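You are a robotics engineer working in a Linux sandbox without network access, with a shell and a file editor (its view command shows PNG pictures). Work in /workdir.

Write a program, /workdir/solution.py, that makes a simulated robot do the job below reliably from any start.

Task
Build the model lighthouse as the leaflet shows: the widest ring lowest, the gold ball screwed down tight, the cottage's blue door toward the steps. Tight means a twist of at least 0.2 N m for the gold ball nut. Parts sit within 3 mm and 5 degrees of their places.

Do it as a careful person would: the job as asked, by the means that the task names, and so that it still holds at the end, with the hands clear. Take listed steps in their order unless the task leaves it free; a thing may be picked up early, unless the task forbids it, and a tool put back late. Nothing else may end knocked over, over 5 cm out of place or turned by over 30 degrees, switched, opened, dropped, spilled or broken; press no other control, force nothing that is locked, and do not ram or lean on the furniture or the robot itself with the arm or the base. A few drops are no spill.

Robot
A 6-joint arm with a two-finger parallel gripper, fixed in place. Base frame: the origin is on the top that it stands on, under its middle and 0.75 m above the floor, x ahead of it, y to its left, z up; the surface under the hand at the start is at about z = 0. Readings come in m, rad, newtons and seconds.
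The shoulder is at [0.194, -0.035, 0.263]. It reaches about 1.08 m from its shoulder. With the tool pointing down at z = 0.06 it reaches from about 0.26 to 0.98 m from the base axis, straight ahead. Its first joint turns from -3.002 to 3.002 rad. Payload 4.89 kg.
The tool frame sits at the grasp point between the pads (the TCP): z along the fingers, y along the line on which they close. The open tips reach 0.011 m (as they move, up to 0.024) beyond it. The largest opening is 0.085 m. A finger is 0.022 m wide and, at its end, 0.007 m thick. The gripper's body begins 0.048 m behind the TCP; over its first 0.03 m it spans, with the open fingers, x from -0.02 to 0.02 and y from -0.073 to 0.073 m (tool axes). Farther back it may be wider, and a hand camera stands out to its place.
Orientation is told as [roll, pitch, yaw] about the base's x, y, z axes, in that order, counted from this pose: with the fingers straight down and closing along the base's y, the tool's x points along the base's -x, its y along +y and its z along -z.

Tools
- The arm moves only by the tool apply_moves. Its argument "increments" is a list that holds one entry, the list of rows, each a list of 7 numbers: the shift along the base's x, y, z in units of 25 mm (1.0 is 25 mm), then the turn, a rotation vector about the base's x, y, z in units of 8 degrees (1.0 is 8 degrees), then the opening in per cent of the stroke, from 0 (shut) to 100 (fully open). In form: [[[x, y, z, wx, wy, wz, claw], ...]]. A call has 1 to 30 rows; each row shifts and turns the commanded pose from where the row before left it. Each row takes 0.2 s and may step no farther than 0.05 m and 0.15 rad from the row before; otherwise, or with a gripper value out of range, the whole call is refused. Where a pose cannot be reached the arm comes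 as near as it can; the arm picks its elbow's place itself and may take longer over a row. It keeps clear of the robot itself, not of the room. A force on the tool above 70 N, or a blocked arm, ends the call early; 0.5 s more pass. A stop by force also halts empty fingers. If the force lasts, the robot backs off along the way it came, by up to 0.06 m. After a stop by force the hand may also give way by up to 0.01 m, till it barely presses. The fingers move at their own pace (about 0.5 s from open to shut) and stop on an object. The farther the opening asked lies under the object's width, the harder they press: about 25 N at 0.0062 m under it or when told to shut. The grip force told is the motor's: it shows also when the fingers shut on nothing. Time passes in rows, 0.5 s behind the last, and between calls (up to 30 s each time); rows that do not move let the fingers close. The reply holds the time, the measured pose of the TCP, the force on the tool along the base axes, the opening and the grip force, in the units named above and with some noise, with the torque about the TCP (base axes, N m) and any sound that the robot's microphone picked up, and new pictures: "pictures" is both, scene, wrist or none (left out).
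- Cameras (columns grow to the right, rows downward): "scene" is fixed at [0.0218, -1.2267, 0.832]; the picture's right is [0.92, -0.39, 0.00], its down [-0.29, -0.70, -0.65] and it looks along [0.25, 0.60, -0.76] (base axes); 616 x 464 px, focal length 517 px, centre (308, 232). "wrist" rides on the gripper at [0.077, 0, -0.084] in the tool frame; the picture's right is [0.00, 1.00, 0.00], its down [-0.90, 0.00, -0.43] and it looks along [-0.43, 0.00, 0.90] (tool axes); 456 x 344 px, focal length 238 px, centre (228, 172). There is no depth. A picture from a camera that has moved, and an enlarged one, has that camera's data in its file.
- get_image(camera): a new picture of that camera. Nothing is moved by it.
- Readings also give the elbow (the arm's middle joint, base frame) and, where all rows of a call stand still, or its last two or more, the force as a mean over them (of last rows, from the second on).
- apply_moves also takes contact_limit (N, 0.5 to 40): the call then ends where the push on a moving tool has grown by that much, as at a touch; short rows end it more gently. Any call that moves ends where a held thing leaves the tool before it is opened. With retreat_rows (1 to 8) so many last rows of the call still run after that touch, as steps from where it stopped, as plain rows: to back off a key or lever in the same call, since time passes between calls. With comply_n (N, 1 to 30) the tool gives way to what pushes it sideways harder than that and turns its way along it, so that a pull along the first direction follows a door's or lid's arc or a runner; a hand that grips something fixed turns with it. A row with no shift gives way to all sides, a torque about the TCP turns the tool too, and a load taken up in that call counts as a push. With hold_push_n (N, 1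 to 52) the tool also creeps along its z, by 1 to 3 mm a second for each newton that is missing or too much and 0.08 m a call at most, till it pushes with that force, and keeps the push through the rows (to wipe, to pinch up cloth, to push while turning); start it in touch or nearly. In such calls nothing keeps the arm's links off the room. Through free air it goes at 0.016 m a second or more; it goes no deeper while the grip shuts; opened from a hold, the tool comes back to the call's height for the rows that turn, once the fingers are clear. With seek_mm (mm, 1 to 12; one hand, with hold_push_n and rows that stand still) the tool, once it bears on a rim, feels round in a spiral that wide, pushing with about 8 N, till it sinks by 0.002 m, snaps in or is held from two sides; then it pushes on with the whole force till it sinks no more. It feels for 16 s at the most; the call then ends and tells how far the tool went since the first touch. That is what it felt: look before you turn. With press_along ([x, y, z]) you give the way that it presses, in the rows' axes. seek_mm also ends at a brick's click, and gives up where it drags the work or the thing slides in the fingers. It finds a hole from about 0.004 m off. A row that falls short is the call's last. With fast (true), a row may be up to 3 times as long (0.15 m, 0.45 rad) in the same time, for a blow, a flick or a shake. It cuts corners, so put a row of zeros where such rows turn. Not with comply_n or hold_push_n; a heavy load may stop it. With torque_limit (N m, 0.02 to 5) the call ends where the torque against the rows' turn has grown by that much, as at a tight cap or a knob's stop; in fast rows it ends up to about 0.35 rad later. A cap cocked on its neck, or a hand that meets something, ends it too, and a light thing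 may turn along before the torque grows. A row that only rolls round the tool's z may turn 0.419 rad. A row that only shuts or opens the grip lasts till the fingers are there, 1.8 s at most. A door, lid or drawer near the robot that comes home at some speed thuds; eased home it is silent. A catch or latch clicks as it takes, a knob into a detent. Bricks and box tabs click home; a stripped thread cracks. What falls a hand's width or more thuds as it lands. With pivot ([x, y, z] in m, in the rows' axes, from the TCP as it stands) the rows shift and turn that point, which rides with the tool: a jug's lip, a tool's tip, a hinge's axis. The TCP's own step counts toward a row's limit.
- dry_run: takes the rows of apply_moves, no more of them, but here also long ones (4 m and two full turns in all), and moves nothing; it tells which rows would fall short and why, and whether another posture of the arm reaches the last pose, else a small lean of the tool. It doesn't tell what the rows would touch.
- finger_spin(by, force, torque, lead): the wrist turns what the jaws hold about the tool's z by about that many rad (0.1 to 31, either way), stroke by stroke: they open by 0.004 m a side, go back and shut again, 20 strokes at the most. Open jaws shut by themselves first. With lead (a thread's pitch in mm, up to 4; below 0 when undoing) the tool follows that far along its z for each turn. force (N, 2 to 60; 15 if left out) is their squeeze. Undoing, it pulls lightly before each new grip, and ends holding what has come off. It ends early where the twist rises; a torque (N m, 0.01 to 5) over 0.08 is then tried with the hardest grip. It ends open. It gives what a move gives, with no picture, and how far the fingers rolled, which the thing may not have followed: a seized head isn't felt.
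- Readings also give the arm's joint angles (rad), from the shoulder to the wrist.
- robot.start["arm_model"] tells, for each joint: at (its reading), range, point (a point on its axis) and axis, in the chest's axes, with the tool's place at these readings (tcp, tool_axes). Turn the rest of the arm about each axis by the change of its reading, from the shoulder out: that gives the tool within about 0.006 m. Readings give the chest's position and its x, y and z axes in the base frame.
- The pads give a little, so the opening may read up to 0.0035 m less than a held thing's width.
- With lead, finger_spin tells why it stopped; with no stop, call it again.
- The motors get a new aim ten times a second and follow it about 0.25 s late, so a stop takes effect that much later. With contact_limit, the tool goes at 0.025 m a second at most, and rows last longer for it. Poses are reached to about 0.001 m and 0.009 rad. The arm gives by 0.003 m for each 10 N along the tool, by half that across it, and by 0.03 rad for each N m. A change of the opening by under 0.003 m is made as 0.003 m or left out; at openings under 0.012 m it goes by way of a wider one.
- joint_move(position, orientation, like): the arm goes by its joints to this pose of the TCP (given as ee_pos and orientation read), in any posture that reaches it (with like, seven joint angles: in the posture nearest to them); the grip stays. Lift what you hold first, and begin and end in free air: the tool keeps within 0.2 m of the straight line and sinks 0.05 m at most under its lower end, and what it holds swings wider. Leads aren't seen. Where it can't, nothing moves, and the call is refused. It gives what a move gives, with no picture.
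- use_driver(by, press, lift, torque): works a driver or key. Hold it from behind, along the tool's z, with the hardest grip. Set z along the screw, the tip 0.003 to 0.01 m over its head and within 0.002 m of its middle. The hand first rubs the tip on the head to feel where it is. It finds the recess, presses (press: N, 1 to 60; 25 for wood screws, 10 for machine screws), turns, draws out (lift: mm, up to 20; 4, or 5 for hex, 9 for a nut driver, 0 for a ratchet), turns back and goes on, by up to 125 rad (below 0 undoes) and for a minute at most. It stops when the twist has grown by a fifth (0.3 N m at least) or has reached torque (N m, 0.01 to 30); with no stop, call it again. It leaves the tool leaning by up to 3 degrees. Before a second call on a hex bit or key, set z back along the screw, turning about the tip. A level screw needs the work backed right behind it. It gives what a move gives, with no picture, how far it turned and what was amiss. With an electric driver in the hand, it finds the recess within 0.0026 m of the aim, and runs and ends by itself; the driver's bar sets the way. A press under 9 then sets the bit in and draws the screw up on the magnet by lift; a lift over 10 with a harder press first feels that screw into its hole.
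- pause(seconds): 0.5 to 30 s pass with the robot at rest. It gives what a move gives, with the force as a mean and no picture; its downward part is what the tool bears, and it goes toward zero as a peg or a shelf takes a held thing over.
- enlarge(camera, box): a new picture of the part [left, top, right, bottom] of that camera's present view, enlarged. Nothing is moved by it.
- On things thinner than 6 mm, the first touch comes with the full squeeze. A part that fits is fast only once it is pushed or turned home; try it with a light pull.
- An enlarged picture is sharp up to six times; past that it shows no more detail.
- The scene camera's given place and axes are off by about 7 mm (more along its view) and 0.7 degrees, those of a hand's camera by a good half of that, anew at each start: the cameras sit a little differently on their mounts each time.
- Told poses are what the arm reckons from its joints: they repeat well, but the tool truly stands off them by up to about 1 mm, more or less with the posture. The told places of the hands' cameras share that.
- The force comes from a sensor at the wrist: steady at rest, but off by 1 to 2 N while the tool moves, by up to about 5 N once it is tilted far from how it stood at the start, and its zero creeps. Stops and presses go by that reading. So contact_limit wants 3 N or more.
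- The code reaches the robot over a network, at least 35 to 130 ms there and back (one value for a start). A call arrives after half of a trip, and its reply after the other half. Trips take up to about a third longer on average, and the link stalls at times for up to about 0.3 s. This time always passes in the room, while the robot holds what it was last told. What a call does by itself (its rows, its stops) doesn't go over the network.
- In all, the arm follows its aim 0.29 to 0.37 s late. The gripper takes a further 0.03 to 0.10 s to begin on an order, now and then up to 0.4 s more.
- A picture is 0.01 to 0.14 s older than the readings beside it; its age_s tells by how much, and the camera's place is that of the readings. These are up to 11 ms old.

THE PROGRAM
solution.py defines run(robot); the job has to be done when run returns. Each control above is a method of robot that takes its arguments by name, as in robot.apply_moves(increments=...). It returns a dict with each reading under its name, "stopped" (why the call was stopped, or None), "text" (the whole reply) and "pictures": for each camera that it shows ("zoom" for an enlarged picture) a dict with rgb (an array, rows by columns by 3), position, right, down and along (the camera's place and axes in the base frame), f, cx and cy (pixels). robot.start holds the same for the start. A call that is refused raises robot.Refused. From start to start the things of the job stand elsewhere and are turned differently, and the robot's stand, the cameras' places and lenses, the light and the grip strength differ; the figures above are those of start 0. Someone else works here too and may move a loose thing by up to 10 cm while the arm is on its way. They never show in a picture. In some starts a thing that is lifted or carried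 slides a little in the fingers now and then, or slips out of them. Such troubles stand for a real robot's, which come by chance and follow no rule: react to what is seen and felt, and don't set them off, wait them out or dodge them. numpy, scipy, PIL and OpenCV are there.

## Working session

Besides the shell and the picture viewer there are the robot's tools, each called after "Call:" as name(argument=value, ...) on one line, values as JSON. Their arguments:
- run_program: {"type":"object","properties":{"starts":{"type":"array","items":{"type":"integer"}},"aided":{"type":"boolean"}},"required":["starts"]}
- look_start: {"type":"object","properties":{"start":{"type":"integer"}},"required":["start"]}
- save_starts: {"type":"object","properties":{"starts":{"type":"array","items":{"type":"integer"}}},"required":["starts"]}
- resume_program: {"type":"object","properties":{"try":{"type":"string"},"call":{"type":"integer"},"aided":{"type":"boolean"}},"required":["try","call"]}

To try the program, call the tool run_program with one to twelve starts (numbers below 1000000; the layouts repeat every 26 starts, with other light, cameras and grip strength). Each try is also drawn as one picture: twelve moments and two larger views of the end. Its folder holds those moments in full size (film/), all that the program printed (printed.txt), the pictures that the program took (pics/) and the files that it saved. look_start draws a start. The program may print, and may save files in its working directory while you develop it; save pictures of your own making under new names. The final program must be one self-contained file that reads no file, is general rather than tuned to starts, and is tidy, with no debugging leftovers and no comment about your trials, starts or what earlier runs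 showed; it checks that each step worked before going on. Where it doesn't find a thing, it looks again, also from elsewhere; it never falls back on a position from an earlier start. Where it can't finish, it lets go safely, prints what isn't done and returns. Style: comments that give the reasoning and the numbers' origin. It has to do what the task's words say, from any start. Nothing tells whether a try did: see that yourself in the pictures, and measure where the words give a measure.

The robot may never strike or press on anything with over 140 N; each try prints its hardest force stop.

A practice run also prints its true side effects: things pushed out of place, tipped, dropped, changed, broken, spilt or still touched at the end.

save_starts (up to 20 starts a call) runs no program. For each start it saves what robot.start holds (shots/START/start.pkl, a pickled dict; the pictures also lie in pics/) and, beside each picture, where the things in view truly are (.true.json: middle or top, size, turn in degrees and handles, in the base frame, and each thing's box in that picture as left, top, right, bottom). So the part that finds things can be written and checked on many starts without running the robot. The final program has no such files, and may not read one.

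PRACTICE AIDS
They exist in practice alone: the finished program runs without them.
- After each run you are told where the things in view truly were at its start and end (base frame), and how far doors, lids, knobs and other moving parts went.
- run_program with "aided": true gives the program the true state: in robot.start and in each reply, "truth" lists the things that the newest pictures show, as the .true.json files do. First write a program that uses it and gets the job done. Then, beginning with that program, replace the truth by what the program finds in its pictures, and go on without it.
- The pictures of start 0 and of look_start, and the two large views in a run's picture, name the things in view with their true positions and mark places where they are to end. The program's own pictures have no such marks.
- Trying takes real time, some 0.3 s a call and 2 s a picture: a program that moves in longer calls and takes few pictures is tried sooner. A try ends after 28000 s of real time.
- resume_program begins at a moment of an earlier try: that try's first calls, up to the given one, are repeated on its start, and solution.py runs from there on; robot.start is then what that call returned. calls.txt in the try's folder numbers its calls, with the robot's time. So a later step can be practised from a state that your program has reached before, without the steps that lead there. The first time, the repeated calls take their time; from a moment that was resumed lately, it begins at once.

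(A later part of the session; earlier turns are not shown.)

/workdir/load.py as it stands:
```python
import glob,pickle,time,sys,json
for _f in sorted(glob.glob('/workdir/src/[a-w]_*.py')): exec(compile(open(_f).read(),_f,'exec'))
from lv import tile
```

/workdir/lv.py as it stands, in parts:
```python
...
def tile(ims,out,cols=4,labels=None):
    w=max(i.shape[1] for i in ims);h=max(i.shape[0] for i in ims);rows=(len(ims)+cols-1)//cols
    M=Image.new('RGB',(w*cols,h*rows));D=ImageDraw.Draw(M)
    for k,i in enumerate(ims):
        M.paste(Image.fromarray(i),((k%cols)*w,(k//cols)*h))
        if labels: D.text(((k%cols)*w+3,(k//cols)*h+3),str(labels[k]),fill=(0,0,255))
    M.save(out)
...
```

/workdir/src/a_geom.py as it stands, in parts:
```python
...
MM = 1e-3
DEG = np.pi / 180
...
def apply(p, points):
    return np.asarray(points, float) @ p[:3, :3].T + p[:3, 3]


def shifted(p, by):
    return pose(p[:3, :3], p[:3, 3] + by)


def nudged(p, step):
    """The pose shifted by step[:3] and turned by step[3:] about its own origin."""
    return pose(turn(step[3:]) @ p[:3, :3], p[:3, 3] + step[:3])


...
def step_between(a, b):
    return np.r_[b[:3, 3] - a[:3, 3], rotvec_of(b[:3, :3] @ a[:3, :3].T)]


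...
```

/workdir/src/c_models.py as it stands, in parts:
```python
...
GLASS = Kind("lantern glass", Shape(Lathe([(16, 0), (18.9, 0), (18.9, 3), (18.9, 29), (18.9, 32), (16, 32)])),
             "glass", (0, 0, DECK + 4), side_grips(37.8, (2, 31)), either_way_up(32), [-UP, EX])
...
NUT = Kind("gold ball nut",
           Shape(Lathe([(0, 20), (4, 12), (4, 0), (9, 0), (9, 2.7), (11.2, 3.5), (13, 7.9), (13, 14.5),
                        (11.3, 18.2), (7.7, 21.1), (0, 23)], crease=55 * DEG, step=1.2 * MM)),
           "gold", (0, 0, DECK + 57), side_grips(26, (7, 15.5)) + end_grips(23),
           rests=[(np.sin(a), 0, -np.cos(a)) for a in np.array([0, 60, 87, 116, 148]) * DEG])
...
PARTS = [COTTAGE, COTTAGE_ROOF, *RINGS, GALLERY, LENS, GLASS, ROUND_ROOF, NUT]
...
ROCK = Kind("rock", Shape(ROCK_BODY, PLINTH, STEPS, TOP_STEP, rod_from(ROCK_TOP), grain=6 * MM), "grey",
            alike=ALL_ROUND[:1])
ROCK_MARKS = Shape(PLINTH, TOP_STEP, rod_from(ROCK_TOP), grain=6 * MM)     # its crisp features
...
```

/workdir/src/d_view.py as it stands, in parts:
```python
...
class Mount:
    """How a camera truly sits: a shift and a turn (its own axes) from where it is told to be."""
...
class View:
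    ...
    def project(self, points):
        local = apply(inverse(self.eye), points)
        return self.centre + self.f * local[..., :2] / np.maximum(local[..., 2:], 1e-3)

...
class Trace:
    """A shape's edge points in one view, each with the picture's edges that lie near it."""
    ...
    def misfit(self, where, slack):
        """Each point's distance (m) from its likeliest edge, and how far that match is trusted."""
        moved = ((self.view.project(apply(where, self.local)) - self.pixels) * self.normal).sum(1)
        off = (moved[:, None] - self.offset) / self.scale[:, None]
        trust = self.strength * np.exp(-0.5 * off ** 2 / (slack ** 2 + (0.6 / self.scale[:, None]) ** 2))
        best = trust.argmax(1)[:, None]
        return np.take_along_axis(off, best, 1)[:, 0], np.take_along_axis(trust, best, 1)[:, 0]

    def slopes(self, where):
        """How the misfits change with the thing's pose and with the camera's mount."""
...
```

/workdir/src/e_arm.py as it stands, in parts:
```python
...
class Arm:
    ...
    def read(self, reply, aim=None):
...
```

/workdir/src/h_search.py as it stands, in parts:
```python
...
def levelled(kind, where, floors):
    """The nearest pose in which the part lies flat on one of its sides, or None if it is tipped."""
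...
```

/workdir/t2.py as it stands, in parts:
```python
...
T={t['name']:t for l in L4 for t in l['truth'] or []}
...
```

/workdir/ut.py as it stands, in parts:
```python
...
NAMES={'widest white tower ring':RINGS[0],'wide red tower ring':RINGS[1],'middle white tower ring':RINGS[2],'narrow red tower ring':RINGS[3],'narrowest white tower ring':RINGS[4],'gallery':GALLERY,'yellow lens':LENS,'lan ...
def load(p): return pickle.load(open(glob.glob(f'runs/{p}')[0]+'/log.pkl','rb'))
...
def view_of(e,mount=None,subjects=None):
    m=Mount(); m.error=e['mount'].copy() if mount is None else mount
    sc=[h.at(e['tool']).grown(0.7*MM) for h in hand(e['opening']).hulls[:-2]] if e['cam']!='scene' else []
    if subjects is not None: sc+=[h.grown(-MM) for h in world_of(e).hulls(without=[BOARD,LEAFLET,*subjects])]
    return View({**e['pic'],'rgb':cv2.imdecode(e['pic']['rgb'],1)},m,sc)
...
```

Call:
run_program(starts=[78,79,81,90], aided=true)

```text
start 78: the program ran to its end; ended at 170 s after 97 calls; force stops 0; side effects: lh house roof is still touched; picture: runs/017_start78/film.png
truly, at the start (base frame, m): grey model rock middle [0.221, -0.579, 0.112], turned -135.0 degrees; widest white tower ring middle [0.381, -0.253, 0.019], turned 5.0 degrees; wide red tower ring middle [0.129, -0.361, 0.021], turned 100.0 degrees; middle white tower ring middle [0.389, -0.364, 0.019], turned 175.0 degrees; narrow red tower ring middle [0.241, -0.274, 0.021], turned -83.0 degrees; narrowest white tower ring middle [0.156, -0.283, 0.021], turned -83.0 degrees; gallery middle [0.251, -0.361, 0.016], turned -83.0 degrees; yellow lens middle [0.156, -0.891, 0.02], turned 176.0 degrees; lantern glass middle [0.169, -0.934, 0.024], turned -83.0 degrees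; round red roof middle [0.21, -0.845, 0.019], turned -136.0 degrees; white cottage middle [0.332, -0.826, 0.023], turned 7.0 degrees; cottage roof middle [0.336, -0.893, 0.025], turned 130.0 degrees; gold ball nut middle [0.127, -0.811, 0.02], turned -145.0 degrees; lighthouse ring board middle [0.246, -0.317, 0.004], turned -83.0 degrees
truly, at the end (base frame, m): grey model rock middle [0.221, -0.579, 0.112], turned -135.0 degrees; wide red tower ring middle [0.129, -0.361, 0.021], turned 100.0 degrees; middle white tower ring middle [0.389, -0.364, 0.019], turned 175.0 degrees; narrow red tower ring middle [0.241, -0.274, 0.021], turned -83.0 degrees; narrowest white tower ring middle [0.156, -0.283, 0.021], turned -83.0 degrees; gallery middle [0.251, -0.361, 0.016], turned -83.0 degrees; yellow lens middle [0.156, -0.891, 0.02], turned 176.0 degrees; lantern glass middle [0.169, -0.934, 0.024], turned -83.0 degrees; round red roof middle [0.21, -0.845, 0.019], turned -136.0 degrees; white cottage middle [0.198, -0.625, 0.039], turned -135.0 degrees; cottage roof middle [0.335, -0.892, 0.07], turned 130.0 degrees; gold ball nut middle [0.127, -0.811, 0.02], turned -145.0 degrees; lighthouse parts board middle [0.253, -0.883, 0.004], turned -83.0 degrees; lighthouse leaflet middle [0.52, -0.835, 0.133], turned -90.0 degrees; mosquito heater switch middle [0.46, -0.56, 0.025], turned to -7.0 degrees (shut -7.0, open 7.0); mosquito mat heater middle [0.508, -0.57, 0.028], turned -90.0 degrees
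truly, parts that move: mosquito heater switch turns from -7 (shut) to 7 (open) degrees: -7 at the start, -7 to -7 on the way, -7 at the end
 0.8)]
  spot [393.5, -254.7] [('widest white ring', 0.8)]
  spot [182.1, -290.9] [('narrowest white ring', 0.45)]
  scan [247.5, -331.0] 442 11
  spot [138.6, -362.1] [('wide red ring', 0.93)]
  spot [199.4, -386.7] []
  spot [153.0, -182.5] []
  spot [202.3, -327.3] []
  scan [88.4, -313.2] 354 12
== cottage call 50 t 88.8
inspect cottage 0.85 [331.7, -825.6, 26.7] tilt 0.42 [2.4, 0.5, 0.6]
door -0.45843506
plan cottage lean 0 tip [0.0, 0.0, 6.0] flaw 0.00 cost 0.01 open 12
  before 0.95 1.0 [-1.1, -0.8, 0.6] 0.27
  shut 52.2 52.0 31.4 [0.4, 0.0, 1.3] [-0.6, -0.2, 0.3]
  first 0.66 [0.3, 1.5, -0.1] depth -0.3 [-0.4 -0.2 -0.2]
  hold 0.6 [-0.3, 0.3, 0.2] across 0.4 turned 0.36 opening 52.2
  sight 0.72 1.0 [1.7, 3.2, 0.1] 0.05 [-0.4, -0.4, 2.3]
  hold 0.49 [-0.3, 0.2, 0.5] across 0.2 turned 0.05 opening 52.2
  hold 0.56 [-0.2, 0.2, 0.8] across 0.3 turned 0.4 opening 52.2
  down True left 9.9 [0.4, 0.0] [0.5, 0.0, 0.4] 52.2
  hold 0.57 [-0.2, 0.4, 0.2] across 0.4 turned 0.87 opening 52.2
  seek it sank and bears again, or is held from two sides; the commanded pose i left 2.8 [-2.6, -1.6] [0.0, 0.3, 1.0] 52.2
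  down True left 2.7 [-2.5, -1.6] [0.1, 0.7, 0.9] 52.2
  seated 0.87 0.97 [-0.1, 0.4, 3.0] 0.39
== cottage roof call 83 t 148.7
inspect cottage roof 0.62 [337.4, -890.7, 28.5] tilt 6.05 [-2.0, -0.6, 0.9]
plan cottage roof lean 35 tip [0.0, 1.7, 8.6] flaw 0.53 cost 0.41 open 12
  before 0.82 0.91 [-0.2, 1.0, -1.2] 0.06
  shut 58.1 58.0 32.8 [2.0, 1.0, -1.0] [0.3, 0.1, -0.3]
  first 0.7 [-1.4, -2.5, -0.7] depth 0.4 [ 1.7 -6.4  1.2]
  hold 0.63 [-1.1, 0.4, 1.2] across 0.5 turned 1.82 opening 58.1
MISHAP call 97
Trouble with the cottage roof: it cannot be fitted as it is held.
MISHAP call 97
Trouble with the cottage roof: there is nowhere to put it down.
MISHAP call 97
Trouble with the cottage roof: there is nowhere to put it down.
MISHAP call 97
Trouble with the cottage roof: there is nowhere to put it down.
MISHAP call 97
Trouble with the cottage roof: there is nowhere to put it down.
MISHAP call 97
Trouble with the cottage roof: there is nowhere to put it down.
MISHAP call 97
Trouble with the cottage roof: there is nowhere to put it down.
MISHAP call 97
Trouble with the cottage roof: there is nowhere to put it down.
Stopped: the cottage roof could not be fitted. Not fitted: cottage roof, widest white ring, wide red ring, middle white ring, narrow red ring, narrowest white ring, gallery, lens, lantern glass, round roof, gold ball nut
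END call 97 t 169.4

start 79: the program ran to its end; ended at 262 s after 111 calls; force stops 0; side effects: none; picture: runs/017_start79/film.png
truly, at the start (base frame, m): grey model rock middle [0.099, -0.668, 0.112], turned -136.0 degrees; widest white tower ring middle [0.31, -0.246, 0.021], turned 117.0 degrees; wide red tower ring middle [0.072, -0.379, 0.021], turned -101.0 degrees; middle white tower ring middle [0.335, -0.351, 0.019], turned 86.0 degrees; narrow red tower ring middle [0.196, -0.282, 0.021], turned -89.0 degrees; narrowest white tower ring middle [0.081, -0.298, 0.021], turned -32.0 degrees; gallery middle [0.197, -0.37, 0.016], turned -89.0 degrees; yellow lens middle [0.221, -0.947, 0.02], turned 178.0 degrees; lantern glass middle [0.11, -0.95, 0.024], turned -90.0 degrees; round red roof middle [0.178, -0.858, 0.019], turned -180.0 degrees; white cottage middle [0.29, -0.834, 0.023], turned -160.0 degrees; cottage roof middle [0.298, -0.937, 0.025], turned -86.0 degrees; gold ball nut middle [0.003, -0.896, 0.013], turned -100.0 degrees
truly, at the end (base frame, m): grey model rock middle [0.099, -0.669, 0.112], turned -136.0 degrees; wide red tower ring middle [0.072, -0.379, 0.021], turned -101.0 degrees; middle white tower ring middle [0.335, -0.351, 0.019], turned 86.0 degrees; narrowest white tower ring middle [0.081, -0.298, 0.021], turned -32.0 degrees; gallery middle [0.197, -0.37, 0.016], turned -89.0 degrees; yellow lens middle [0.221, -0.947, 0.02], turned 178.0 degrees; lantern glass middle [0.11, -0.95, 0.024], turned -90.0 degrees; round red roof middle [0.178, -0.858, 0.019], turned -180.0 degrees; white cottage middle [0.075, -0.715, 0.039], turned -136.0 degrees; cottage roof middle [0.298, -0.937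, 0.025], turned -86.0 degrees; gold ball nut middle [0.003, -0.896, 0.013], turned -100.0 degrees; lighthouse parts board middle [0.2, -0.91, 0.004], turned -90.0 degrees; lighthouse leaflet middle [0.47, -0.835, 0.133], turned -90.0 degrees; mosquito heater switch middle [0.41, -0.56, 0.025], turned to -7.0 degrees (shut -7.0, open 7.0); mosquito mat heater middle [0.458, -0.57, 0.028], turned -90.0 degrees
truly, parts that move: mosquito heater switch turns from -7 (shut) to 7 (open) degrees: -7 at the start, -7 to -7 on the way, -7 at the end
916.7] 658 5
  spot [198.3, -284.5] [('narrow red ring', 0.94), ('round roof', 0.57)]
  spot [94.0, -301.8] [('narrowest white ring', 0.89)]
  spot [201.2, -371.3] [('gallery', 0.93)]
  spot [94.0, -382.9] [('wide red ring', 0.9)]
  spot [296.7, -258.4] [('widest white ring', 0.91)]
  spot [327.1, -322.1] [('gold ball nut', 0.51)]
  spot [327.1, -371.3] [('middle white ring', 0.87)]
  scan [202.7, -315.7] 502 12
== cottage call 44 t 69.0
inspect cottage 0.94 [289.5, -833.0, 25.1] tilt 0.0 [0.2, -0.9, 1.1]
door 0.3987822
plan cottage lean 0 tip [0.0, 0.0, 4.0] flaw 0.00 cost 0.04 open 12
  before 0.88 1.0 [-0.1, -0.9, 1.1] 0.37
  shut 51.9 52.0 25.0 [-0.2, 0.2, 0.6] [-0.3, -0.1, 0.4]
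  first 0.82 [-0.3, -0.1, 0.1] depth 0.3 [ 0.2  0.3 -0.1]
  hold 0.8 [0.4, -0.3, -0.1] across 0.4 turned 0.2 opening 51.9
  sight 0.73 1.0 [-0.5, -0.2, 0.1] 0.06 [-0.8, -0.4, 4.4]
  hold 0.79 [-0.1, -0.2, 2.5] across 1.5 turned 0.08 opening 51.9
  hold 0.78 [0.2, 0.0, 0.2] across 0.3 turned 0.12 opening 51.9
  down True left 2.6 [0.6, 0.5] [0.6, 0.7, 0.8] 51.9
  seated 0.89 0.92 [0.7, 0.4, 2.2] 0.41
== cottage roof call 71 t 132.4
inspect cottage roof 0.85 [297.7, -936.6, 27.0] tilt 0.0 [1.4, 0.0, 0.8]
MISHAP call 76
Trouble with the cottage roof: no grip can reach it.
inspect cottage roof 0.88 [297.5, -936.8, 26.9] tilt 0.0 [1.3, 0.2, 0.8]
MISHAP call 81
Trouble with the cottage roof: no grip can reach it.
inspect cottage roof 0.87 [297.5, -936.8, 27.1] tilt 0.0 [1.4, 0.1, 0.8]
MISHAP call 86
Trouble with the cottage roof: no grip can reach it.
inspect cottage roof 0.87 [297.6, -936.7, 26.9] tilt 0.0 [1.4, 0.1, 0.7]
MISHAP call 91
Trouble with the cottage roof: no grip can reach it.
inspect cottage roof 0.86 [297.5, -936.7, 27.0] tilt 0.0 [1.4, 0.3, 0.8]
MISHAP call 96
Trouble with the cottage roof: no grip can reach it.
inspect cottage roof 0.84 [297.5, -936.8, 26.9] tilt 0.0 [1.5, 0.2, 0.9]
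MISHAP call 101
Trouble with the cottage roof: no grip can reach it.
inspect cottage roof 0.86 [297.5, -936.7, 27.1] tilt 0.0 [1.4, 0.1, 0.7]
MISHAP call 106
Trouble with the cottage roof: no grip can reach it.
inspect cottage roof 0.86 [297.4, -936.7, 26.9] tilt 0.0 [1.6, 0.1, 0.6]
MISHAP call 111
Trouble with the cottage roof: no grip can reach it.
Stopped: the cottage roof could not be fitted. Not fitted: cottage roof, widest white ring, wide red ring, middle white ring, narrow red ring, narrowest white ring, gallery, lens, lantern glass, round roof, gold ball nut
END call 111 t 262.2

start 81: the program ran to its end; ended at 1233 s after 625 calls; force stops 0; side effects: none; picture: runs/017_start81/film.png
truly, at the start (base frame, m): grey model rock middle [0.185, -0.619, 0.112], turned -98.0 degrees; widest white tower ring middle [0.391, -0.222, 0.019], turned 72.0 degrees; wide red tower ring middle [0.173, -0.325, 0.021], turned 94.0 degrees; middle white tower ring middle [0.343, -0.351, 0.021], turned -97.0 degrees; narrow red tower ring middle [0.241, -0.235, 0.021], turned 113.0 degrees; narrowest white tower ring middle [0.146, -0.232, 0.021], turned 69.0 degrees; gallery middle [0.248, -0.311, 0.016], turned -93.0 degrees; yellow lens middle [0.15, -0.75, 0.009], turned 180.0 degrees; lantern glass middle [0.144, -0.825, 0.024], turned 159.0 degrees; round red roof middle [0.221, -0.835, 0.019], turned 165.0 degrees; white cottage middle [0.35, -0.787, 0.023], turned -138.0 degrees; cottage roof middle [0.335, -0.902, 0.025], turned 0.0 degrees; gold ball nut middle [0.269, -0.909, 0.02], turned -143.0 degrees; mosquito mat heater plug middle [0.638, -0.35, 0.15], turned -90.0 degrees; mosquito heater switch middle [0.46, -0.51, 0.025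], turned to -7.0 degrees (shut -7.0, open 7.0); mosquito mat heater middle [0.508, -0.52, 0.028], turned -90.0 degrees
truly, at the end (base frame, m): grey model rock middle [0.184, -0.614, 0.112], turned -98.0 degrees; widest white tower ring middle [0.206, -0.572, 0.037], turned 22.0 degrees; wide red tower ring middle [0.207, -0.572, 0.063], turned 111.0 degrees; middle white tower ring middle [0.207, -0.572, 0.089], turned -114.0 degrees; narrow red tower ring middle [0.207, -0.572, 0.115], turned 111.0 degrees; narrowest white tower ring middle [0.207, -0.573, 0.141], turned 52.0 degrees; lantern glass middle [0.144, -0.825, 0.024], turned 159.0 degrees; white cottage middle [0.194, -0.666, 0.039], turned -98.0 degrees; cottage roof middle [0.194, -0.666, 0.065], turned 83.0 degrees; gold ball nut middle [0.269, -0.909, 0.02], turned -143.0 degrees; lighthouse parts board middle [0.25, -0.86, 0.004], turned -90.0 degrees; lighthouse leaflet middle [0.52, -0.785, 0.133], turned -90.0 degrees
truly, parts that move: mosquito heater switch turns from -7 (shut) to 7 (open) degrees: -7 at the start, -7 to -7 on the way, -7 at the end; desk fan speed dial turns from 0 (shut) to 120 (open) degrees: 0 at the start, 0 to 0 on the way, 0 at the end; desk fan vanes turns from 0 (shut) to 180 (open) degrees: 0 at the start, 0 to 0 on the way, 0 at the end
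]
  scan [395.3, -325.5] 466 6
inspect narrowest white ring 0.27 [160.9, -342.5, 22.3] tilt 87.52 [-0.0, -0.2, 0.2]
  scan [140.7, -339.5] 662 5
  scan [94.7, -484.4] 588 5
  scan [261.0, -205.2] 508 5
  spot [152.8, -316.3] [('narrowest white ring', 0.46)]
  scan [395.3, -325.5] 464 6
inspect narrowest white ring 0.26 [160.6, -342.7, 22.7] tilt 87.44 [-0.2, -0.1, 0.2]
  scan [165.5, -343.0] 655 5
  scan [168.9, -495.1] 571 5
  scan [162.0, -191.0] 483 5
  scan [352.8, -445.7] 442 5
  scan [101.7, -611.7] 371 5
  scan [101.9, -258.2] 370 5
  scan [434.2, -230.0] 345 5
  scan [168.8, -671.9] 278 5
  spot [89.7, -250.0] []
  scan [282.3, -56.7] 260 5
  scan [232.5, -580.0] 247 5
  spot [152.7, -313.1] []
  scan [448.3, -307.8] 239 5
  scan [416.4, -530.5] 221 5
  scan [105.2, -763.7] 145 5
  scan [38.1, -526.8] 144 5
  scan [183.0, -572.9] 141 5
  scan [381.2, -70.9] 137 5
  spot [262.7, -30.3] []
  scan [193.9, 31.7] 135 5
  scan [448.4, -131.0] 133 5
  scan [41.5, -855.6] 96 5
  scan [391.5, -880.5] 61 5
  scan [324.3, -997.2] 10 5
  scan [147.6, -820.3] 8 5
  scan [494.0, -1046.8] 4 5
  spot [140.6, -1054.8] [('narrowest white ring', 0.43)]
  spot [392.5, -1037.4] []
  scan [239.4, -1060.8] 3 6
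inspect narrowest white ring 0.25 [123.6, -1068.8, 18.0] tilt 102.57 [0.7, 0.2, -0.2]
  spot [110.3, -1003.8] [('narrowest white ring', 0.38)]
  scan [151.0, -972.4] 677 6
  spot [37.1, -1011.2] []
inspect narrowest white ring 0.25 [110.0, -984.2, 9.7] tilt 97.01 [0.0, 0.1, -0.1]
MISHAP call 596
Trouble with the narrowest white ring: the narrowest white ring cannot be made out.
  scan [129.8, -944.1] 679 5
  scan [267.8, -862.8] 568 5
  spot [45.7, -1009.9] []
  scan [23.8, -979.4] 561 5
  scan [352.6, -799.2] 494 5
  scan [73.4, -632.9] 408 5
  spot [107.2, -996.2] [('narrowest white ring', 0.48)]
  scan [122.8, -816.8] 401 6
inspect narrowest white ring 0.36 [85.5, -1013.6, 29.2] tilt 95.86 [0.0, 0.5, 0.1]
MISHAP call 615
Trouble with the narrowest white ring: no grip can reach it.
inspect narrowest white ring 0.36 [79.5, -1014.9, 25.1] tilt 94.9 [-0.2, 0.1, -0.0]
MISHAP call 620
Trouble with the narrowest white ring: no grip can reach it.
inspect narrowest white ring 0.36 [75.9, -1017.1, 19.8] tilt 94.28 [-0.6, 1.0, -0.2]
MISHAP call 625
Trouble with the narrowest white ring: no grip can reach it.
Stopped: the narrowest white ring could not be fitted. Not fitted: narrowest white ring, gallery, lens, lantern glass, round roof, gold ball nut
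END call 625 t 1232.8

start 90: the program ran to its end; ended at 327 s after 132 calls; force stops 0; side effects: none; picture: runs/017_start90/film.png
truly, at the start (base frame, m): grey model rock middle [0.094, -0.641, 0.112], turned 134.0 degrees; widest white tower ring middle [0.32, -0.258, 0.021], turned -91.0 degrees; wide red tower ring middle [0.058, -0.352, 0.018], turned -21.0 degrees; middle white tower ring middle [0.341, -0.356, 0.019], turned -140.0 degrees; narrow red tower ring middle [0.2, -0.292, 0.021], turned 3.0 degrees; narrowest white tower ring middle [0.066, -0.273, 0.02], turned -7.0 degrees; gallery middle [0.164, -0.379, 0.016], turned 145.0 degrees; yellow lens middle [0.358, -0.846, 0.009], turned 94.0 degrees; lantern glass middle [0.131, -0.923, 0.024], turned -6.0 degrees; round red roof middle [0.082, -0.83, 0.019], turned -19.0 degrees; white cottage middle [0.285, -0.863, 0.023], turned 0.0 degrees; cottage roof middle [0.285, -0.952, 0.025], turned 0.0 degrees; gold ball nut middle [0.211, -0.89, 0.02], turned -73.0 degrees
truly, at the end (base frame, m): grey model rock middle [0.094, -0.64, 0.112], turned 134.0 degrees; widest white tower ring middle [0.32, -0.258, 0.021], turned -91.0 degrees; wide red tower ring middle [0.058, -0.352, 0.018], turned -21.0 degrees; middle white tower ring middle [0.341, -0.356, 0.019], turned -140.0 degrees; narrow red tower ring middle [0.2, -0.292, 0.021], turned 3.0 degrees; narrowest white tower ring middle [0.066, -0.273, 0.02], turned -7.0 degrees; gallery middle [0.164, -0.379, 0.016], turned 145.0 degrees; lantern glass middle [0.131, -0.923, 0.024], turned -6.0 degrees; round red roof middle [0.082, -0.83, 0.019], turned -19.0 degrees; white cottage middle [0.047, -0.616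, 0.039], turned 135.0 degrees; cottage roof middle [0.285, -0.952, 0.025], turned 0.0 degrees; gold ball nut middle [0.211, -0.89, 0.02], turned -73.0 degrees; lighthouse parts board middle [0.2, -0.91, 0.004], turned -90.0 degrees; lighthouse leaflet middle [0.47, -0.835, 0.133], turned -90.0 degrees; mosquito mat heater middle [0.458, -0.57, 0.028], turned -90.0 degrees
truly, parts that move: mosquito heater switch turns from -7 (shut) to 7 (open) degrees: -7 at the start, -7 to -7 on the way, -7 at the end; desk fan vanes turns from 0 (shut) to 180 (open) degrees: 0 at the start, 0 to 0 on the way, 0 at the end
1, 1.0] [0.3, -0.2, 0.1]
  first 0.83 [0.1, -0.8, -0.2] depth -0.2 [ 0.2 -0.2 -0. ]
  hold 0.77 [-0.1, 0.2, -0.2] across 0.3 turned 0.28 opening 38.0
  sight 0.61 1.0 [1.6, 0.0, 0.1] 0.08 [1.0, 1.2, -0.3]
  hold 0.73 [0.4, -0.2, 0.1] across 0.4 turned 0.27 opening 38.0
  hold 0.77 [0.4, -0.3, 0.0] across 0.4 turned 0.27 opening 38.0
  down True left 3.6 [-0.3, -0.1] [-0.3, -0.2, 1.6] 38.0
  hold 0.71 [0.3, -0.2, 0.1] across 0.4 turned 0.02 opening 38.0
  seek it sank and bears again, or is held from two sides; the commanded pose i left 3.5 [0.0, -0.6] [-0.8, 0.1, 1.0] 38.0
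  down True left 3.4 [0.0, -0.6] [-0.2, 0.0, 0.8] 38.0
  hold 0.71 [0.4, -0.2, -0.1] across 0.3 turned 0.09 opening 38.0
  seek it sank and bears again, or is held from two sides; the commanded pose i left 3.5 [0.2, 1.2] [0.0, 0.1, 0.4] 38.0
  down True left 3.2 [0.0, 1.0] [0.0, -0.1, 0.3] 38.0
  hold 0.76 [0.5, -0.5, -0.4] across 0.5 turned 0.12 opening 38.0
  seek  left 2.0 [-1.1, 1.3] [5.2, -6.9, 4.2] 38.0
  seated 0.86 0.95 [-1.7, 1.0, 3.7] 1.01
  seated2 0.81 0.99 [0.2, 2.1, 2.7] 0.79
== cottage roof call 92 t 198.3
inspect cottage roof 0.89 [285.9, -950.9, 26.9] tilt 0.0 [-0.8, -0.4, 0.9]
MISHAP call 97
Trouble with the cottage roof: no grip can reach it.
inspect cottage roof 0.87 [285.8, -951.0, 26.8] tilt 0.0 [-0.8, -0.3, 0.6]
MISHAP call 102
Trouble with the cottage roof: no grip can reach it.
inspect cottage roof 0.86 [285.8, -951.0, 26.9] tilt 0.0 [-0.8, -0.2, 0.8]
MISHAP call 107
Trouble with the cottage roof: no grip can reach it.
inspect cottage roof 0.87 [285.9, -951.0, 26.9] tilt 0.0 [-0.8, -0.3, 0.8]
MISHAP call 112
Trouble with the cottage roof: no grip can reach it.
inspect cottage roof 0.87 [285.7, -951.0, 27.0] tilt 0.0 [-0.7, -0.4, 0.7]
MISHAP call 117
Trouble with the cottage roof: no grip can reach it.
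inspect cottage roof 0.87 [285.8, -951.0, 27.0] tilt 0.0 [-0.7, -0.4, 0.8]
MISHAP call 122
Trouble with the cottage roof: no grip can reach it.
inspect cottage roof 0.86 [285.9, -950.8, 27.1] tilt 0.0 [-0.7, -0.2, 0.7]
MISHAP call 127
Trouble with the cottage roof: no grip can reach it.
inspect cottage roof 0.88 [285.7, -950.9, 26.9] tilt 0.0 [-0.7, -0.3, 0.7]
MISHAP call 132
Trouble with the cottage roof: no grip can reach it.
Stopped: the cottage roof could not be fitted. Not fitted: cottage roof, widest white ring, wide red ring, middle white ring, narrow red ring, narrowest white ring, gallery, lens, lantern glass, round roof, gold ball nut
END call 132 t 327.1
```

```bash
cd /workdir && for s in 78 79 90; do head -3 runs/017_start$s/printed.txt; done; awk '/== narrowest/{c++} c&&n++>28{exit} {print}' runs/017_start81/printed.txt | cut -c1-170
```

```text
calibrated 0.61 [1.4, 0.7, -3.5, 4.4, 0.7, 4.9] [265.0, -560.8, 1.2] -135.03
  spot [351.2, -817.5] [('cottage', 0.95), ('middle white ring', 0.3), ('narrowest white ring', 0.37), ('lantern glass', 0.41)]
  spot [217.9, -845.0] [('wide red ring', 0.39), ('narrow red ring', 0.71), ('round roof', 0.96)]
calibrated 0.74 [-2.1, 0.4, -0.4, -5.4, -2.1, 2.5] [143.1, -650.5, 0.6] -136.11
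  spot [185.3, -856.7] [('wide red ring', 0.4), ('narrow red ring', 0.73), ('round roof', 0.96)]
  spot [280.9, -846.6] [('cottage', 0.94)]
calibrated 0.75 [-1.7, 0.8, -4.9, -6.7, -2.8, -3.5] [110.9, -685.8, -1.0] 134.27
  spot [203.6, -293.7] [('narrow red ring', 0.94), ('round roof', 0.58)]
  spot [166.0, -377.8] [('gallery', 0.88)]
calibrated 0.69 [-2.2, -0.8, -6.7, -1.8, -1.4, 2.2] [207.8, -576.4, 0.3] -98.15
  spot [212.1, -831.1] [('wide red ring', 0.4), ('narrow red ring', 0.72), ('round roof', 0.96)]
  spot [348.3, -802.1] [('cottage', 0.97), ('middle white ring', 0.47)]
  spot [281.6, -910.8] [('gold ball nut', 0.96)]
  spot [149.8, -828.2] [('lantern glass', 0.4)]
  spot [384.5, -993.4] []
  spot [155.5, -752.8] [('lens', 0.81)]
  spot [315.0, -905.0] [('cottage roof', 0.84)]
  spot [113.5, -694.9] []
  scan [243.0, -859.3] 628 6
  spot [241.5, -238.0] [('narrow red ring', 0.9), ('round roof', 0.58)]
  spot [150.2, -230.8] [('narrowest white ring', 0.94)]
  spot [171.9, -320.6] [('wide red ring', 0.91)]
  spot [250.2, -310.5] [('gallery', 0.94)]
  spot [400.9, -222.1] [('widest white ring', 0.82)]
  spot [340.0, -339.4] [('middle white ring', 0.81)]
  scan [250.3, -279.4] 467 12
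== cottage call 44 t 67.2
inspect cottage 0.88 [348.3, -786.7, 24.8] tilt 0.0 [0.7, 0.3, 1.0]
door -0.44290274
plan cottage lean 0 tip [0.0, 0.0, 4.0] flaw 0.00 cost 0.08 open 12
  before 0.85 1.0 [1.0, -0.2, 1.0] 0.12
  shut 51.9 52.0 22.7 [-0.5, 0.0, 0.6] [-0.4, 0.3, 0.7]
  first 0.79 [0.2, -0.8, 0.1] depth -0.0 [-0.2  0.   0.2]
  hold 0.8 [-0.1, -0.1, -0.2] across 0.3 turned 0.26 opening 51.9
  sight 0.65 1.0 [0.7, -1.2, 0.0] 0.06 [0.4, -0.5, 2.5]
  hold 0.79 [-0.2, 0.0, 0.1] across 0.1 turned 0.13 opening 51.9
  hold 0.79 [0.3, -0.2, -0.2] across 0.2 turned 0.08 opening 51.9
  down True left 2.1 [0.3, 0.4] [0.0, -0.3, 1.0] 51.9
  seated 0.73 1.0 [0.4, 0.5, 2.3] 0.51
== cottage roof call 72 t 119.5
inspect cottage roof 0.77 [334.5, -902.4, 26.4] tilt 0.0 [1.6, 0.7, 1.1]
plan cottage roof lean 15 tip [0.0, 0.2, 6.4] flaw 0.13 cost 0.04 open 12
  before 0.9 1.0 [0.0, 2.4, 1.0] 0.12
  shut 58.0 58.0 23.1 [-1.0, 0.2, 0.8] [0.6, 0.7, 0.4]
  first 0.86 [-0.1, -1.1, 0.3] depth 0.3 [-0.2 -0.3 -0.1]
  hold 0.69 [-0.9, -0.0, -0.0] across 0.7 turned 0.74 opening 58.0
  sight 0.78 0.98 [0.3, -0.3, 0.1] 0.26 [0.1, 0.1, 2.1]
  hold 0.73 [1.0, -0.2, -0.2] across 0.6 turned 0.65 opening 58.0
  hold 0.75 [1.0, 0.1, -0.4] across 0.5 turned 0.88 opening 58.0
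  down True left 2.8 [-0.2, -0.9] [-0.5, 0.4, 1.0] 58.0
  seated 0.7 1.0 [-0.5, -0.6, 2.2] 0.9
== widest white ring call 100 t 156.8
inspect widest white ring 0.79 [389.9, -223.0, 22.2] tilt 13.91 [0.9, 1.1, 0.4]
plan widest white ring lean 35 tip [1.7, 0.0, 9.6] flaw 0.31 cost 0.08 open 12
  before 0.86 1.0 [-1.5, 2.4, 0.1] 0.04
  shut 56.0 59.1 18.0 [-1.4, 0.1, 0.1] [-0.1, 0.2, -0.2]
  first 0.81 [-0.2, -0.8, 0.1] depth 0.2 [-0.4 -0.4  0.3]
  hold 0.8 [0.1, -0.5, -0.1] across 0.5 turned 0.03 opening 56.0
  sight 0.68 1.0 [-0.2, 0.2, -0.0] 0.0 [1.4, -0.0, 0.0]
  hold 0.76 [0.3, -0.2, -0.1] across 0.3 turned 0.1 opening 56.0
  hold 0.78 [0.1, -0.1, 0.0] across 0.1 turned 0.09 opening 56.0
  down True left 200.1 [-0.1, -0.3] [-1.4, -0.2, -0.6] 56.3
  hold 0.78 [-0.7, -0.2, -2.4] across 2.1 turned 12.23 opening 56.3
  seek it sank and bears again, or is held from two sides; the commanded pose i left 188.2 [-0.3, 2.5] [-1.1, 0.0, 0.0] 56.3
  down True left 187.9 [-0.4, 2.9] [-1.6, -0.8, 0.4] 56.3
  hold 0.78 [-0.2, 0.2, 0.4] across 0.2 turned 5.54 opening 56.3
  seek  left 110.7 [0.4, 2.4] [-1.1, -0.2, -0.4] 56.3
  down True left 2.9 [0.4, 2.7] [-1.4, -0.3, 0.6] 56.3
  seated 0.79 0.96 [0.2, 2.0, 2.0] 0.28
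== wide red ring call 137 t 226.2
inspect wide red ring 0.78 [173.6, -324.3, 22.3] tilt 0.0 [-0.9, -0.8, 0.2]
plan wide red ring lean -50 tip [-4.0, 0.0, 14.6] flaw 0.44 cost 0.02 open 12
  before 0.78 0.85 [-0.9, 0.2, 1.1] 0.26
  shut 51.6 54.5 18.0 [2.6, 0.3, 0.4] [-0.4, -0.4, 0.2]
  first 0.8 [-2.5, -1.1, -0.4] depth 1.3 [0.5 1.  0.3]
  hold 0.9 [0.5, 0.1, -0.9] across 0.2 turned 1.36 opening 51.6
  sight 0.75 1.0 [1.0, -1.0, 0.0] 0.0 [0.8, 0.7, -0.3]
  hold 0.88 [0.1, 0.1, -0.5] across 0.2 turned 1.05 opening 51.6
  hold 0.88 [0.3, -0.2, -0.5] across 0.2 turned 1.11 opening 51.6
  down True left 173.9 [0.2, 0.5] [3.0, 0.4, 0.1] 51.9
  hold 0.82 [0.8, 0.2, -1.6] across 0.4 turned 2.2 opening 51.9
  seek it sank and bears again, or is held from two sides; the commanded pose i left 161.1 [-0.7, -0.4] [2.9, 0.8, 1.8] 51.9
  down True left 159.9 [-0.8, -1.1] [2.6, 0.5, 1.3] 51.9
  hold 0.85 [1.6, 0.1, -2.1] across 0.1 turned 3.97 opening 51.9
  seek  left 102.0 [-1.5, -0.8] [3.1, 1.0, 0.1] 51.9
  down True left 2.0 [-1.4, -0.7] [3.0, 0.4, 1.4] 52.5
  seated 0.8 0.95 [-1.0, -0.9, 1.1] 0.58
== middle white ring call 175 t 291.2
inspect middle white ring 0.85 [341.8, -351.4, 23.5] tilt 0.0 [1.0, -0.5, 0.7]
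plan middle white ring lean 35 tip [1.7, 0.0, 9.6] flaw 0.31 cost 0.02 open 12
  before 0.82 1.0 [-0.0, 2.3, -0.5] 0.11
  shut 48.1 49.9 20.4 [-1.5, -0.6, 0.0] [-0.2, -0.1, -0.5]
  first 0.85 [-0.1, -0.7, -0.4] depth -0.2 [ 0.2  0.3 -0.1]
  hold 0.77 [0.4, -0.3, -0.2] across 0.4 turned 0.08 opening 48.1
  sight 0.68 1.0 [0.4, 0.1, 0.0] 0.0 [1.5, 0.1, 0.2]
  hold 0.78 [0.3, -0.3, -0.1] across 0.4 turned 0.03 opening 48.1
  hold 0.79 [0.1, 0.0, -0.3] across 0.1 turned 0.11 opening 48.1
  down True left 135.3 [-0.2, 0.9] [-1.4, -0.1, -0.8] 48.1
  hold 0.81 [-0.0, -0.2, -0.4] across 0.4 turned 6.67 opening 48.1
  seek  left 56.7 [-1.1, 2.6] [-1.0, -0.4, -0.4] 48.1
  down True left 2.1 [-1.2, 2.5] [-1.5, -0.4, 0.9] 48.1
  seated 0.74 0.96 [-1.1, 2.7, 2.1] 0.42
  seated2 0.76 0.94 [-0.2, 2.5, 1.8] 0.5
== narrow red ring call 212 t 352.2
inspect narrow red ring 0.8 [240.4, -234.3, 22.5] tilt 0.84 [-0.4, -1.2, 0.0]
plan narrow red ring lean -25 tip [-0.7, 0.0, 10.5] flaw 0.22 cost 0.01 open 12
  before 0.75 0.83 [-0.3, -1.9, 0.4] 0.03
  shut 42.3 45.3 17.7 [1.0, 0.7, -0.1] [-0.3, -0.2, 0.0]
  first 0.75 [0.1, -0.9, 0.2] depth 0.0 [ 1.2 -0.   0.6]
  hold 0.75 [0.5, 0.0, -0.4] across 0.2 turned 0.07 opening 42.3
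  sight 0.83 1.0 [0.4, -0.8, 0.1] 0.0 [0.7, -0.1, 1.3]
  hold 0.78 [0.0, -0.1, -0.6] across 0.4 turned 0.39 opening 42.3
  hold 0.8 [-0.0, -0.0, 0.0] across 0.1 turned 0.71 opening 42.3
  down True left 107.2 [-0.0, -0.9] [1.6, 0.2, 0.7] 42.3
  hold 0.85 [0.3, -0.0, -1.3] across 0.5 turned 6.84 opening 42.3
  seek  left 39.9 [-0.2, -0.8] [1.1, 0.6, 0.2] 42.3
  down True left 1.5 [-0.3, -0.5] [1.3, -0.2, 1.2] 42.3
  seated 0.85 0.68 [0.3, -0.1, 2.6] 1.32
== narrowest white ring call 245 t 408.2
inspect narrowest white ring 0.81 [146.2, -231.1, 23.2] tilt 0.0 [-1.1, -1.2, 1.2]
plan narrowest white ring lean -25 tip [-0.7, 0.0, 8.5] flaw 0.22 cost 0.01 open 12
MISHAP call 252
Trouble with the narrowest white ring: the arm did not arrive (the pose is out of reach).
inspect narrowest white ring 0.82 [145.9, -231.0, 23.4] tilt 0.81 [-0.8, -1.3, 0.5]
plan narrowest white ring lean -25 tip [-0.7, 0.0, 8.5] flaw 0.22 cost 0.10 open 12
  before 0.54 0.82 [-1.0, -1.5, 2.0] 0.1
  shut 38.0 40.7 18.1 [1.2, 0.3, 0.2] [-0.1, 0.1, 0.1]
  first 0.41 [-0.1, -1.2, 0.5] depth 0.5 [0.9 0.7 0.4]
  hold 0.45 [-1.3, 0.0, 1.9] across 0.1 turned 0.63 opening 38.0
  sight 0.83 1.0 [0.5, -0.8, 0.1] 0.0 [0.6, -0.0, 1.1]
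  hold 0.74 [0.5, 0.1, -0.3] across 0.2 turned 0.59 opening 38.0
  hold 0.74 [0.5, -0.0, 0.1] across 0.5 turned 0.47 opening 38.0
  down True left 3.2 [0.0, -0.0] [1.0, -0.1, 1.5] 38.0
  hold 0.67 [-0.2, 0.2, 0.9] across 0.5 turned 0.18 opening 38.0
   #276 TRUTH moved grey model rock [0.186, -0.619, 0.112] -> [0.184, -0.614, 0.112] yaw -98.0 -98.0 tilt 0
  seek it sank and bears again, or is held from two sides; the commanded pose i left 2.1 [-1.7, 3.0] [0.8, 1.3, 0.6] 38.0
  down True left 1.5 [-1.9, 2.5] [0.8, 0.0, 0.6] 38.0
  seated 0.72 0.72 [-1.6, 3.8, 4.5] 0.28
  seated2 0.78 0.97 [-0.3, 7.8, 1.5] 0.68
MISHAP call 287
Trouble with the narrowest white ring: it is not on its seat.
inspect narrowest white ring 0.25 [196.3, -575.9, 10.5] tilt 9.11 [-0.0, 0.0, -0.0]
  scan [207.8, -576.4] 659 5
  scan [239.5, -707.2] 560 5
  scan [193.7, -498.6] 482 5
  scan [190.1, -700.1] 451 5
  scan [190.2, -346.6] 332 5
```

```bash
cd /workdir && cat > ba.py <<'EOF'
exec(open('ut.py').read())
def ba(groups,mount,views_all,use_f=False,zs=0.05*MM,shift=0.6*MM,use_k=False):
    """groups: list of [shape,pose,views]"""
    nG=len(groups); nV=sum(len(g[2]) for g in groups); N=7+6*nG+3*nV
    sigma=np.r_[[4*MM]*3,[0.4*DEG]*3,0.02 if use_f else 1e-7,np.tile([0.02,0.02,zs,1e-4,1e-4,0.5],nG),[shift]*(3*nV)]
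    for i,g in enumerate(groups):
        if g[0].round: sigma[7+6*i+5]=1e-4
    guess=[g[1].copy() for g in groups]; sh=np.zeros((nV,3)); fs=0
    for v in views_all: v.f0=getattr(v,'f0',v.f); v.f=v.f0
    for slack in np.array([2,1.4,1,0.6,0.35,0.2,0.2])*MM:
        tr=[];k=0
        for i,g in enumerate(groups):
            for v in g[2]: tr.append((i,k,Trace(v,g[0],shifted(g[1],sh[k]),2.5*slack))); k+=1
        for it in range(3):
            st=np.r_[mount.error,fs,np.concatenate([step_between(a,g[1]) for a,g in zip(guess,groups)]),sh.ravel()]
            H=np.diag(sigma**-2.); b=st/sigma**2; sc=[]
            for i,k,t in tr:
                if len(t.local)<8: continue
                P=shifted(groups[i][1],sh[k]); off,trust=t.misfit(P,slack); bp,bm=t.slopes(P); sc.append(trust.mean())
                px=t.view.project(apply(P,t.local))-t.view.centre
                R=np.zeros((len(off),N)); R[:,:6]=bm; R[:,6]=(px*t.normal).sum(1)/t.scale; R[:,7+6*i:13+6*i]=bp; o=7+6*nG+3*k; R[:,o:o+3]=bp[:,:3]
                w=trust*min(1,60/len(off))/((slack/2)**2+(0.3/t.scale)**2); H+=R.T@(R*w[:,None]); b+=R.T@(off*w)
            s=-np.linalg.solve(H,b); mount.error=mount.error+s[:6]; fs+=s[6]
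            for v in views_all: v.f=v.f0*(1+fs)
            for i,g in enumerate(groups): g[1]=nudged(g[1],s[7+6*i:13+6*i])
            sh+=s[7+6*nG:].reshape(-1,3)
    return fs,sh,np.sqrt(np.diag(np.linalg.inv(H))[:7]),np.mean(sc)
RN={k.name:n for n,k in NAMES.items()}
def groups_of(L,m,rock=True,parts=True):
    G=[]; T={}
    for e in L['log']:
        for t in e['truth'] or []: T.setdefault(t['name'],t)
    def V(e,sub):
        v=view_of(e,subjects=sub); v.mount=m; v.e=e; return v
    if rock:
        cal=[e for e in L['log'] if 'calibrate' in e['stack'] and e['pic']['f']>600][:8]
        R=next(e['rock'] for e in L['log'] if 'search' in e['stack']).copy(); R[2,3]=0
        G.append([ROCK_MARKS,R,[V(e,[ROCK]) for e in cal]])
    if parts:
      for k in PARTS:
        es=[e for e in L['log'] if e['kind']==k.name and e['zoom'] and ('inspect' in e['stack'] and 'glance' not in e['stack'] or e['stack'][1]=='take')]
        if not es or T[RN[k.name]]['tilt']>1 or k in (NUT,GLASS): continue
        tk=[i for i,e in enumerate(es) if e['stack'][1]=='take']
        es=es[max(tk[0]-2,0):tk[0]+1] if tk else es[-2:]
        P=es[-1]['loose'][k.name]; P=levelled(k,P,(0.008,))
        if P is not None: G.append([k.shape,P,[V(e,[k]) for e in es]])
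    return G
if __name__=='__main__':
  for p in sys.argv[1:]:
    L=load(p); m0=L['log'][-1]['mount']; print(p,'run mount',m0*1e3)
    for name,kw,kb in (('rock',dict(parts=False),{}),('parts',dict(rock=False),{}),('both',{},{}),('both+f',{},dict(use_f=True)),('both z free',{},dict(zs=5*MM)),('both+f z free',{},dict(use_f=True,zs=5*MM))):
        m=Mount(); m.error=m0.copy(); G=groups_of(L,m,**kw)
        fs,sh,sd,sc=ba(G,m,[v for g in G for v in g[2]],**kb)
        print('%-14s'%name,np.round(m.error*1e3,1),'f%.4f'%fs,'sd',np.round(sd*1e3,1),'shift rms',np.round(sh.std(0)*1e3,2),'sc %.3f'%sc,'z',[round(g[1][2,3]*1e3,1) for g in G])
EOF
OMP_NUM_THREADS=1 timeout 500 python3 ba.py 017_start81 017_start78 017_start79 017_start90
```

```text
017_start81 run mount [-2.202 -0.822 -6.695 -1.81  -1.437  2.176]
rock           [-0.7  0.1 -5.4  2.2 -3.4  0.3] f-0.0000 sd [0.5 0.3 0.3 0.5 1.3 1.8 0. ] shift rms [0.75 0.27 1.56] sc 0.723 z [np.float64(-0.0)]
parts          [-1.2 -1.6 -4.  -1.2 -2.2 -6.1] f-0.0000 sd [0.3 0.2 0.2 0.6 0.8 1.  0. ] shift rms [0.27 0.28 0.61] sc 0.770 z [np.float64(8.0), np.float64(8.0), np.float64(8.0), np.float64(8.0), np.float64(8.0), np.float64(8.0)]
both           [-0.6 -1.1 -4.2  0.5 -2.9 -3.8] f-0.0000 sd [0.2 0.2 0.1 0.4 0.7 0.9 0. ] shift rms [0.4  0.3  0.99] sc 0.758 z [np.float64(-0.0), np.float64(8.0), np.float64(8.0), np.float64(8.0), np.float64(8.0), np.float64(8.0), np.float64(8.0)]
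both+f         [-0.9 -1.3 -2.8 -1.6 -2.5 -3.1] f-0.0090 sd [0.2 0.2 0.2 0.5 0.7 0.9 1.2] shift rms [0.38 0.26 0.96] sc 0.760 z [np.float64(-0.0), np.float64(8.0), np.float64(8.0), np.float64(8.0), np.float64(8.0), np.float64(8.0), np.float64(8.0)]
both z free    [-0.9 -1.2 -3.8  0.6 -2.6 -3.8] f-0.0000 sd [0.3 0.2 0.3 0.4 0.7 0.9 0. ] shift rms [0.37 0.27 0.74] sc 0.758 z [np.float64(-2.0), np.float64(7.9), np.float64(8.2), np.float64(7.1), np.float64(8.1), np.float64(7.0), np.float64(8.6)]
both+f z free  [-1.  -1.4 -2.6 -1.3 -2.3 -3.2] f-0.0080 sd [0.3 0.2 0.3 0.5 0.7 0.9 1.2] shift rms [0.38 0.28 0.73] sc 0.761 z [np.float64(-1.6), np.float64(8.0), np.float64(8.2), np.float64(7.1), np.float64(8.2), np.float64(7.0), np.float64(8.6)]
017_start78 run mount [ 1.356  0.73  -3.528  4.402  0.722  4.904]
rock           [ 3.8 -1.3  0.8  3.6 -4.8  6.5] f-0.0000 sd [0.5 0.3 0.3 0.6 1.5 1.7 0. ] shift rms [0.53 0.34 0.76] sc 0.543 z [np.float64(-0.0)]
parts          [ 3.8 -1.2  0.4  4.1 -5.7  8.2] f-0.0000 sd [0.5 0.4 0.4 1.1 1.6 2.5 0. ] shift rms [0.19 0.21 0.31] sc 0.867 z [np.float64(8.0)]
both           [ 2.5 -0.8 -0.1  4.5 -2.3  6.3] f-0.0000 sd [0.3 0.3 0.2 0.5 1.1 1.4 0. ] shift rms [0.56 1.02 1.18] sc 0.680 z [np.float64(-0.0), np.float64(8.0)]
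both+f         [ 2.4 -1.1  1.1  2.9 -2.2  6.8] f-0.0062 sd [0.3 0.3 0.5 0.7 1.1 1.4 2. ] shift rms [0.56 1.06 1.01] sc 0.680 z [np.float64(-0.0), np.float64(8.0)]
both z free    [ 2.5 -1.6  1.   4.4 -2.6  6.5] f-0.0000 sd [0.3 0.4 0.6 0.5 1.1 1.4 0. ] shift rms [0.52 0.97 1.11] sc 0.678 z [np.float64(-1.7), np.float64(7.3)]
both+f z free  [ 2.4 -1.7  2.   3.1 -2.5  7. ] f-0.0054 sd [0.3 0.4 0.7 0.8 1.1 1.4 2.1] shift rms [0.53 1.01 1.01] sc 0.680 z [np.float64(-1.4), np.float64(7.1)]
017_start79 run mount [-2.105  0.406 -0.397 -5.407 -2.134  2.547]
rock           [ 0.3  0.8  0.9 -0.7 -8.7  0.3] f-0.0000 sd [0.4 0.5 0.3 1.5 1.3 1.8 0. ] shift rms [0.99 0.95 1.85] sc 0.764 z [np.float64(-0.0)]
parts          [-1.6 -0.   2.7 -1.  -2.5  0.5] f0.0000 sd [0.6 0.4 0.4 0.9 1.5 2.  0. ] shift rms [0.12 0.1  0.11] sc 0.858 z [np.float64(8.0), np.float64(8.0)]
both           [-0.6  0.3  1.9 -0.6 -5.9  1.2] f-0.0000 sd [0.3 0.3 0.2 0.8 1.  1.3 0. ] shift rms [0.61 0.68 1.46] sc 0.805 z [np.float64(-0.0), np.float64(8.0), np.float64(8.0)]
both+f         [-0.6  0.3  3.4 -1.3 -6.1  0.9] f-0.0082 sd [0.3 0.3 0.4 0.8 1.  1.3 2. ] shift rms [0.66 0.76 1.26] sc 0.805 z [np.float64(-0.0), np.float64(8.0), np.float64(8.0)]
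both z free    [-0.9 -0.   2.7 -0.4 -5.6  1. ] f-0.0000 sd [0.3 0.4 0.5 0.8 1.  1.3 0. ] shift rms [0.64 0.6  1.18] sc 0.805 z [np.float64(-2.1), np.float64(7.8), np.float64(8.2)]
both+f z free  [-0.7  0.   3.7 -1.  -6.4  0.9] f-0.0062 sd [0.3 0.4 0.6 0.8 1.  1.3 2. ] shift rms [0.67 0.71 1.14] sc 0.806 z [np.float64(-1.6), np.float64(7.9), np.float64(8.3)]
017_start90 run mount [-1.731  0.834 -4.899 -6.708 -2.793 -3.533]
rock           [-5.5  2.5 -3.7  0.2  6.   0.6] f0.0000 sd [0.4 0.5 0.3 1.4 1.3 1.9 0. ] shift rms [0.62 1.06 1.55] sc 0.723 z [np.float64(-0.0)]
parts          [-0.7  0.9 -1.7 -1.5 -3.4 -4.4] f0.0000 sd [0.4 0.3 0.3 0.9 1.6 2.  0. ] shift rms [0.17 0.2  0.24] sc 0.874 z [np.float64(8.0), np.float64(8.0)]
both           [-2.7  1.6 -2.5 -0.8  1.2 -3.8] f0.0000 sd [0.3 0.3 0.2 0.7 1.  1.4 0. ] shift rms [0.59 0.81 1.56] sc 0.776 z [np.float64(-0.0), np.float64(8.0), np.float64(8.0)]
both+f         [-2.7  1.6 -2.9 -0.8  1.3 -3.6] f0.0018 sd [0.3 0.3 0.4 0.7 1.  1.4 1.8] shift rms [0.56 0.8  1.57] sc 0.776 z [np.float64(-0.0), np.float64(8.0), np.float64(8.0)]
both z free    [-2.9  1.7 -2.6 -1.   1.5 -4.2] f0.0000 sd [0.3 0.4 0.6 0.7 1.  1.4 0. ] shift rms [0.64 1.   1.43] sc 0.794 z [np.float64(-1.4), np.float64(9.2), np.float64(9.4)]
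both+f z free  [-3.   1.6 -3.3 -0.9  1.9 -4. ] f0.0045 sd [0.3 0.4 0.6 0.7 1.  1.4 1.9] shift rms [0.61 1.   1.46] sc 0.795 z [np.float64(-1.7), np.float64(9.0), np.float64(9.3)]
```

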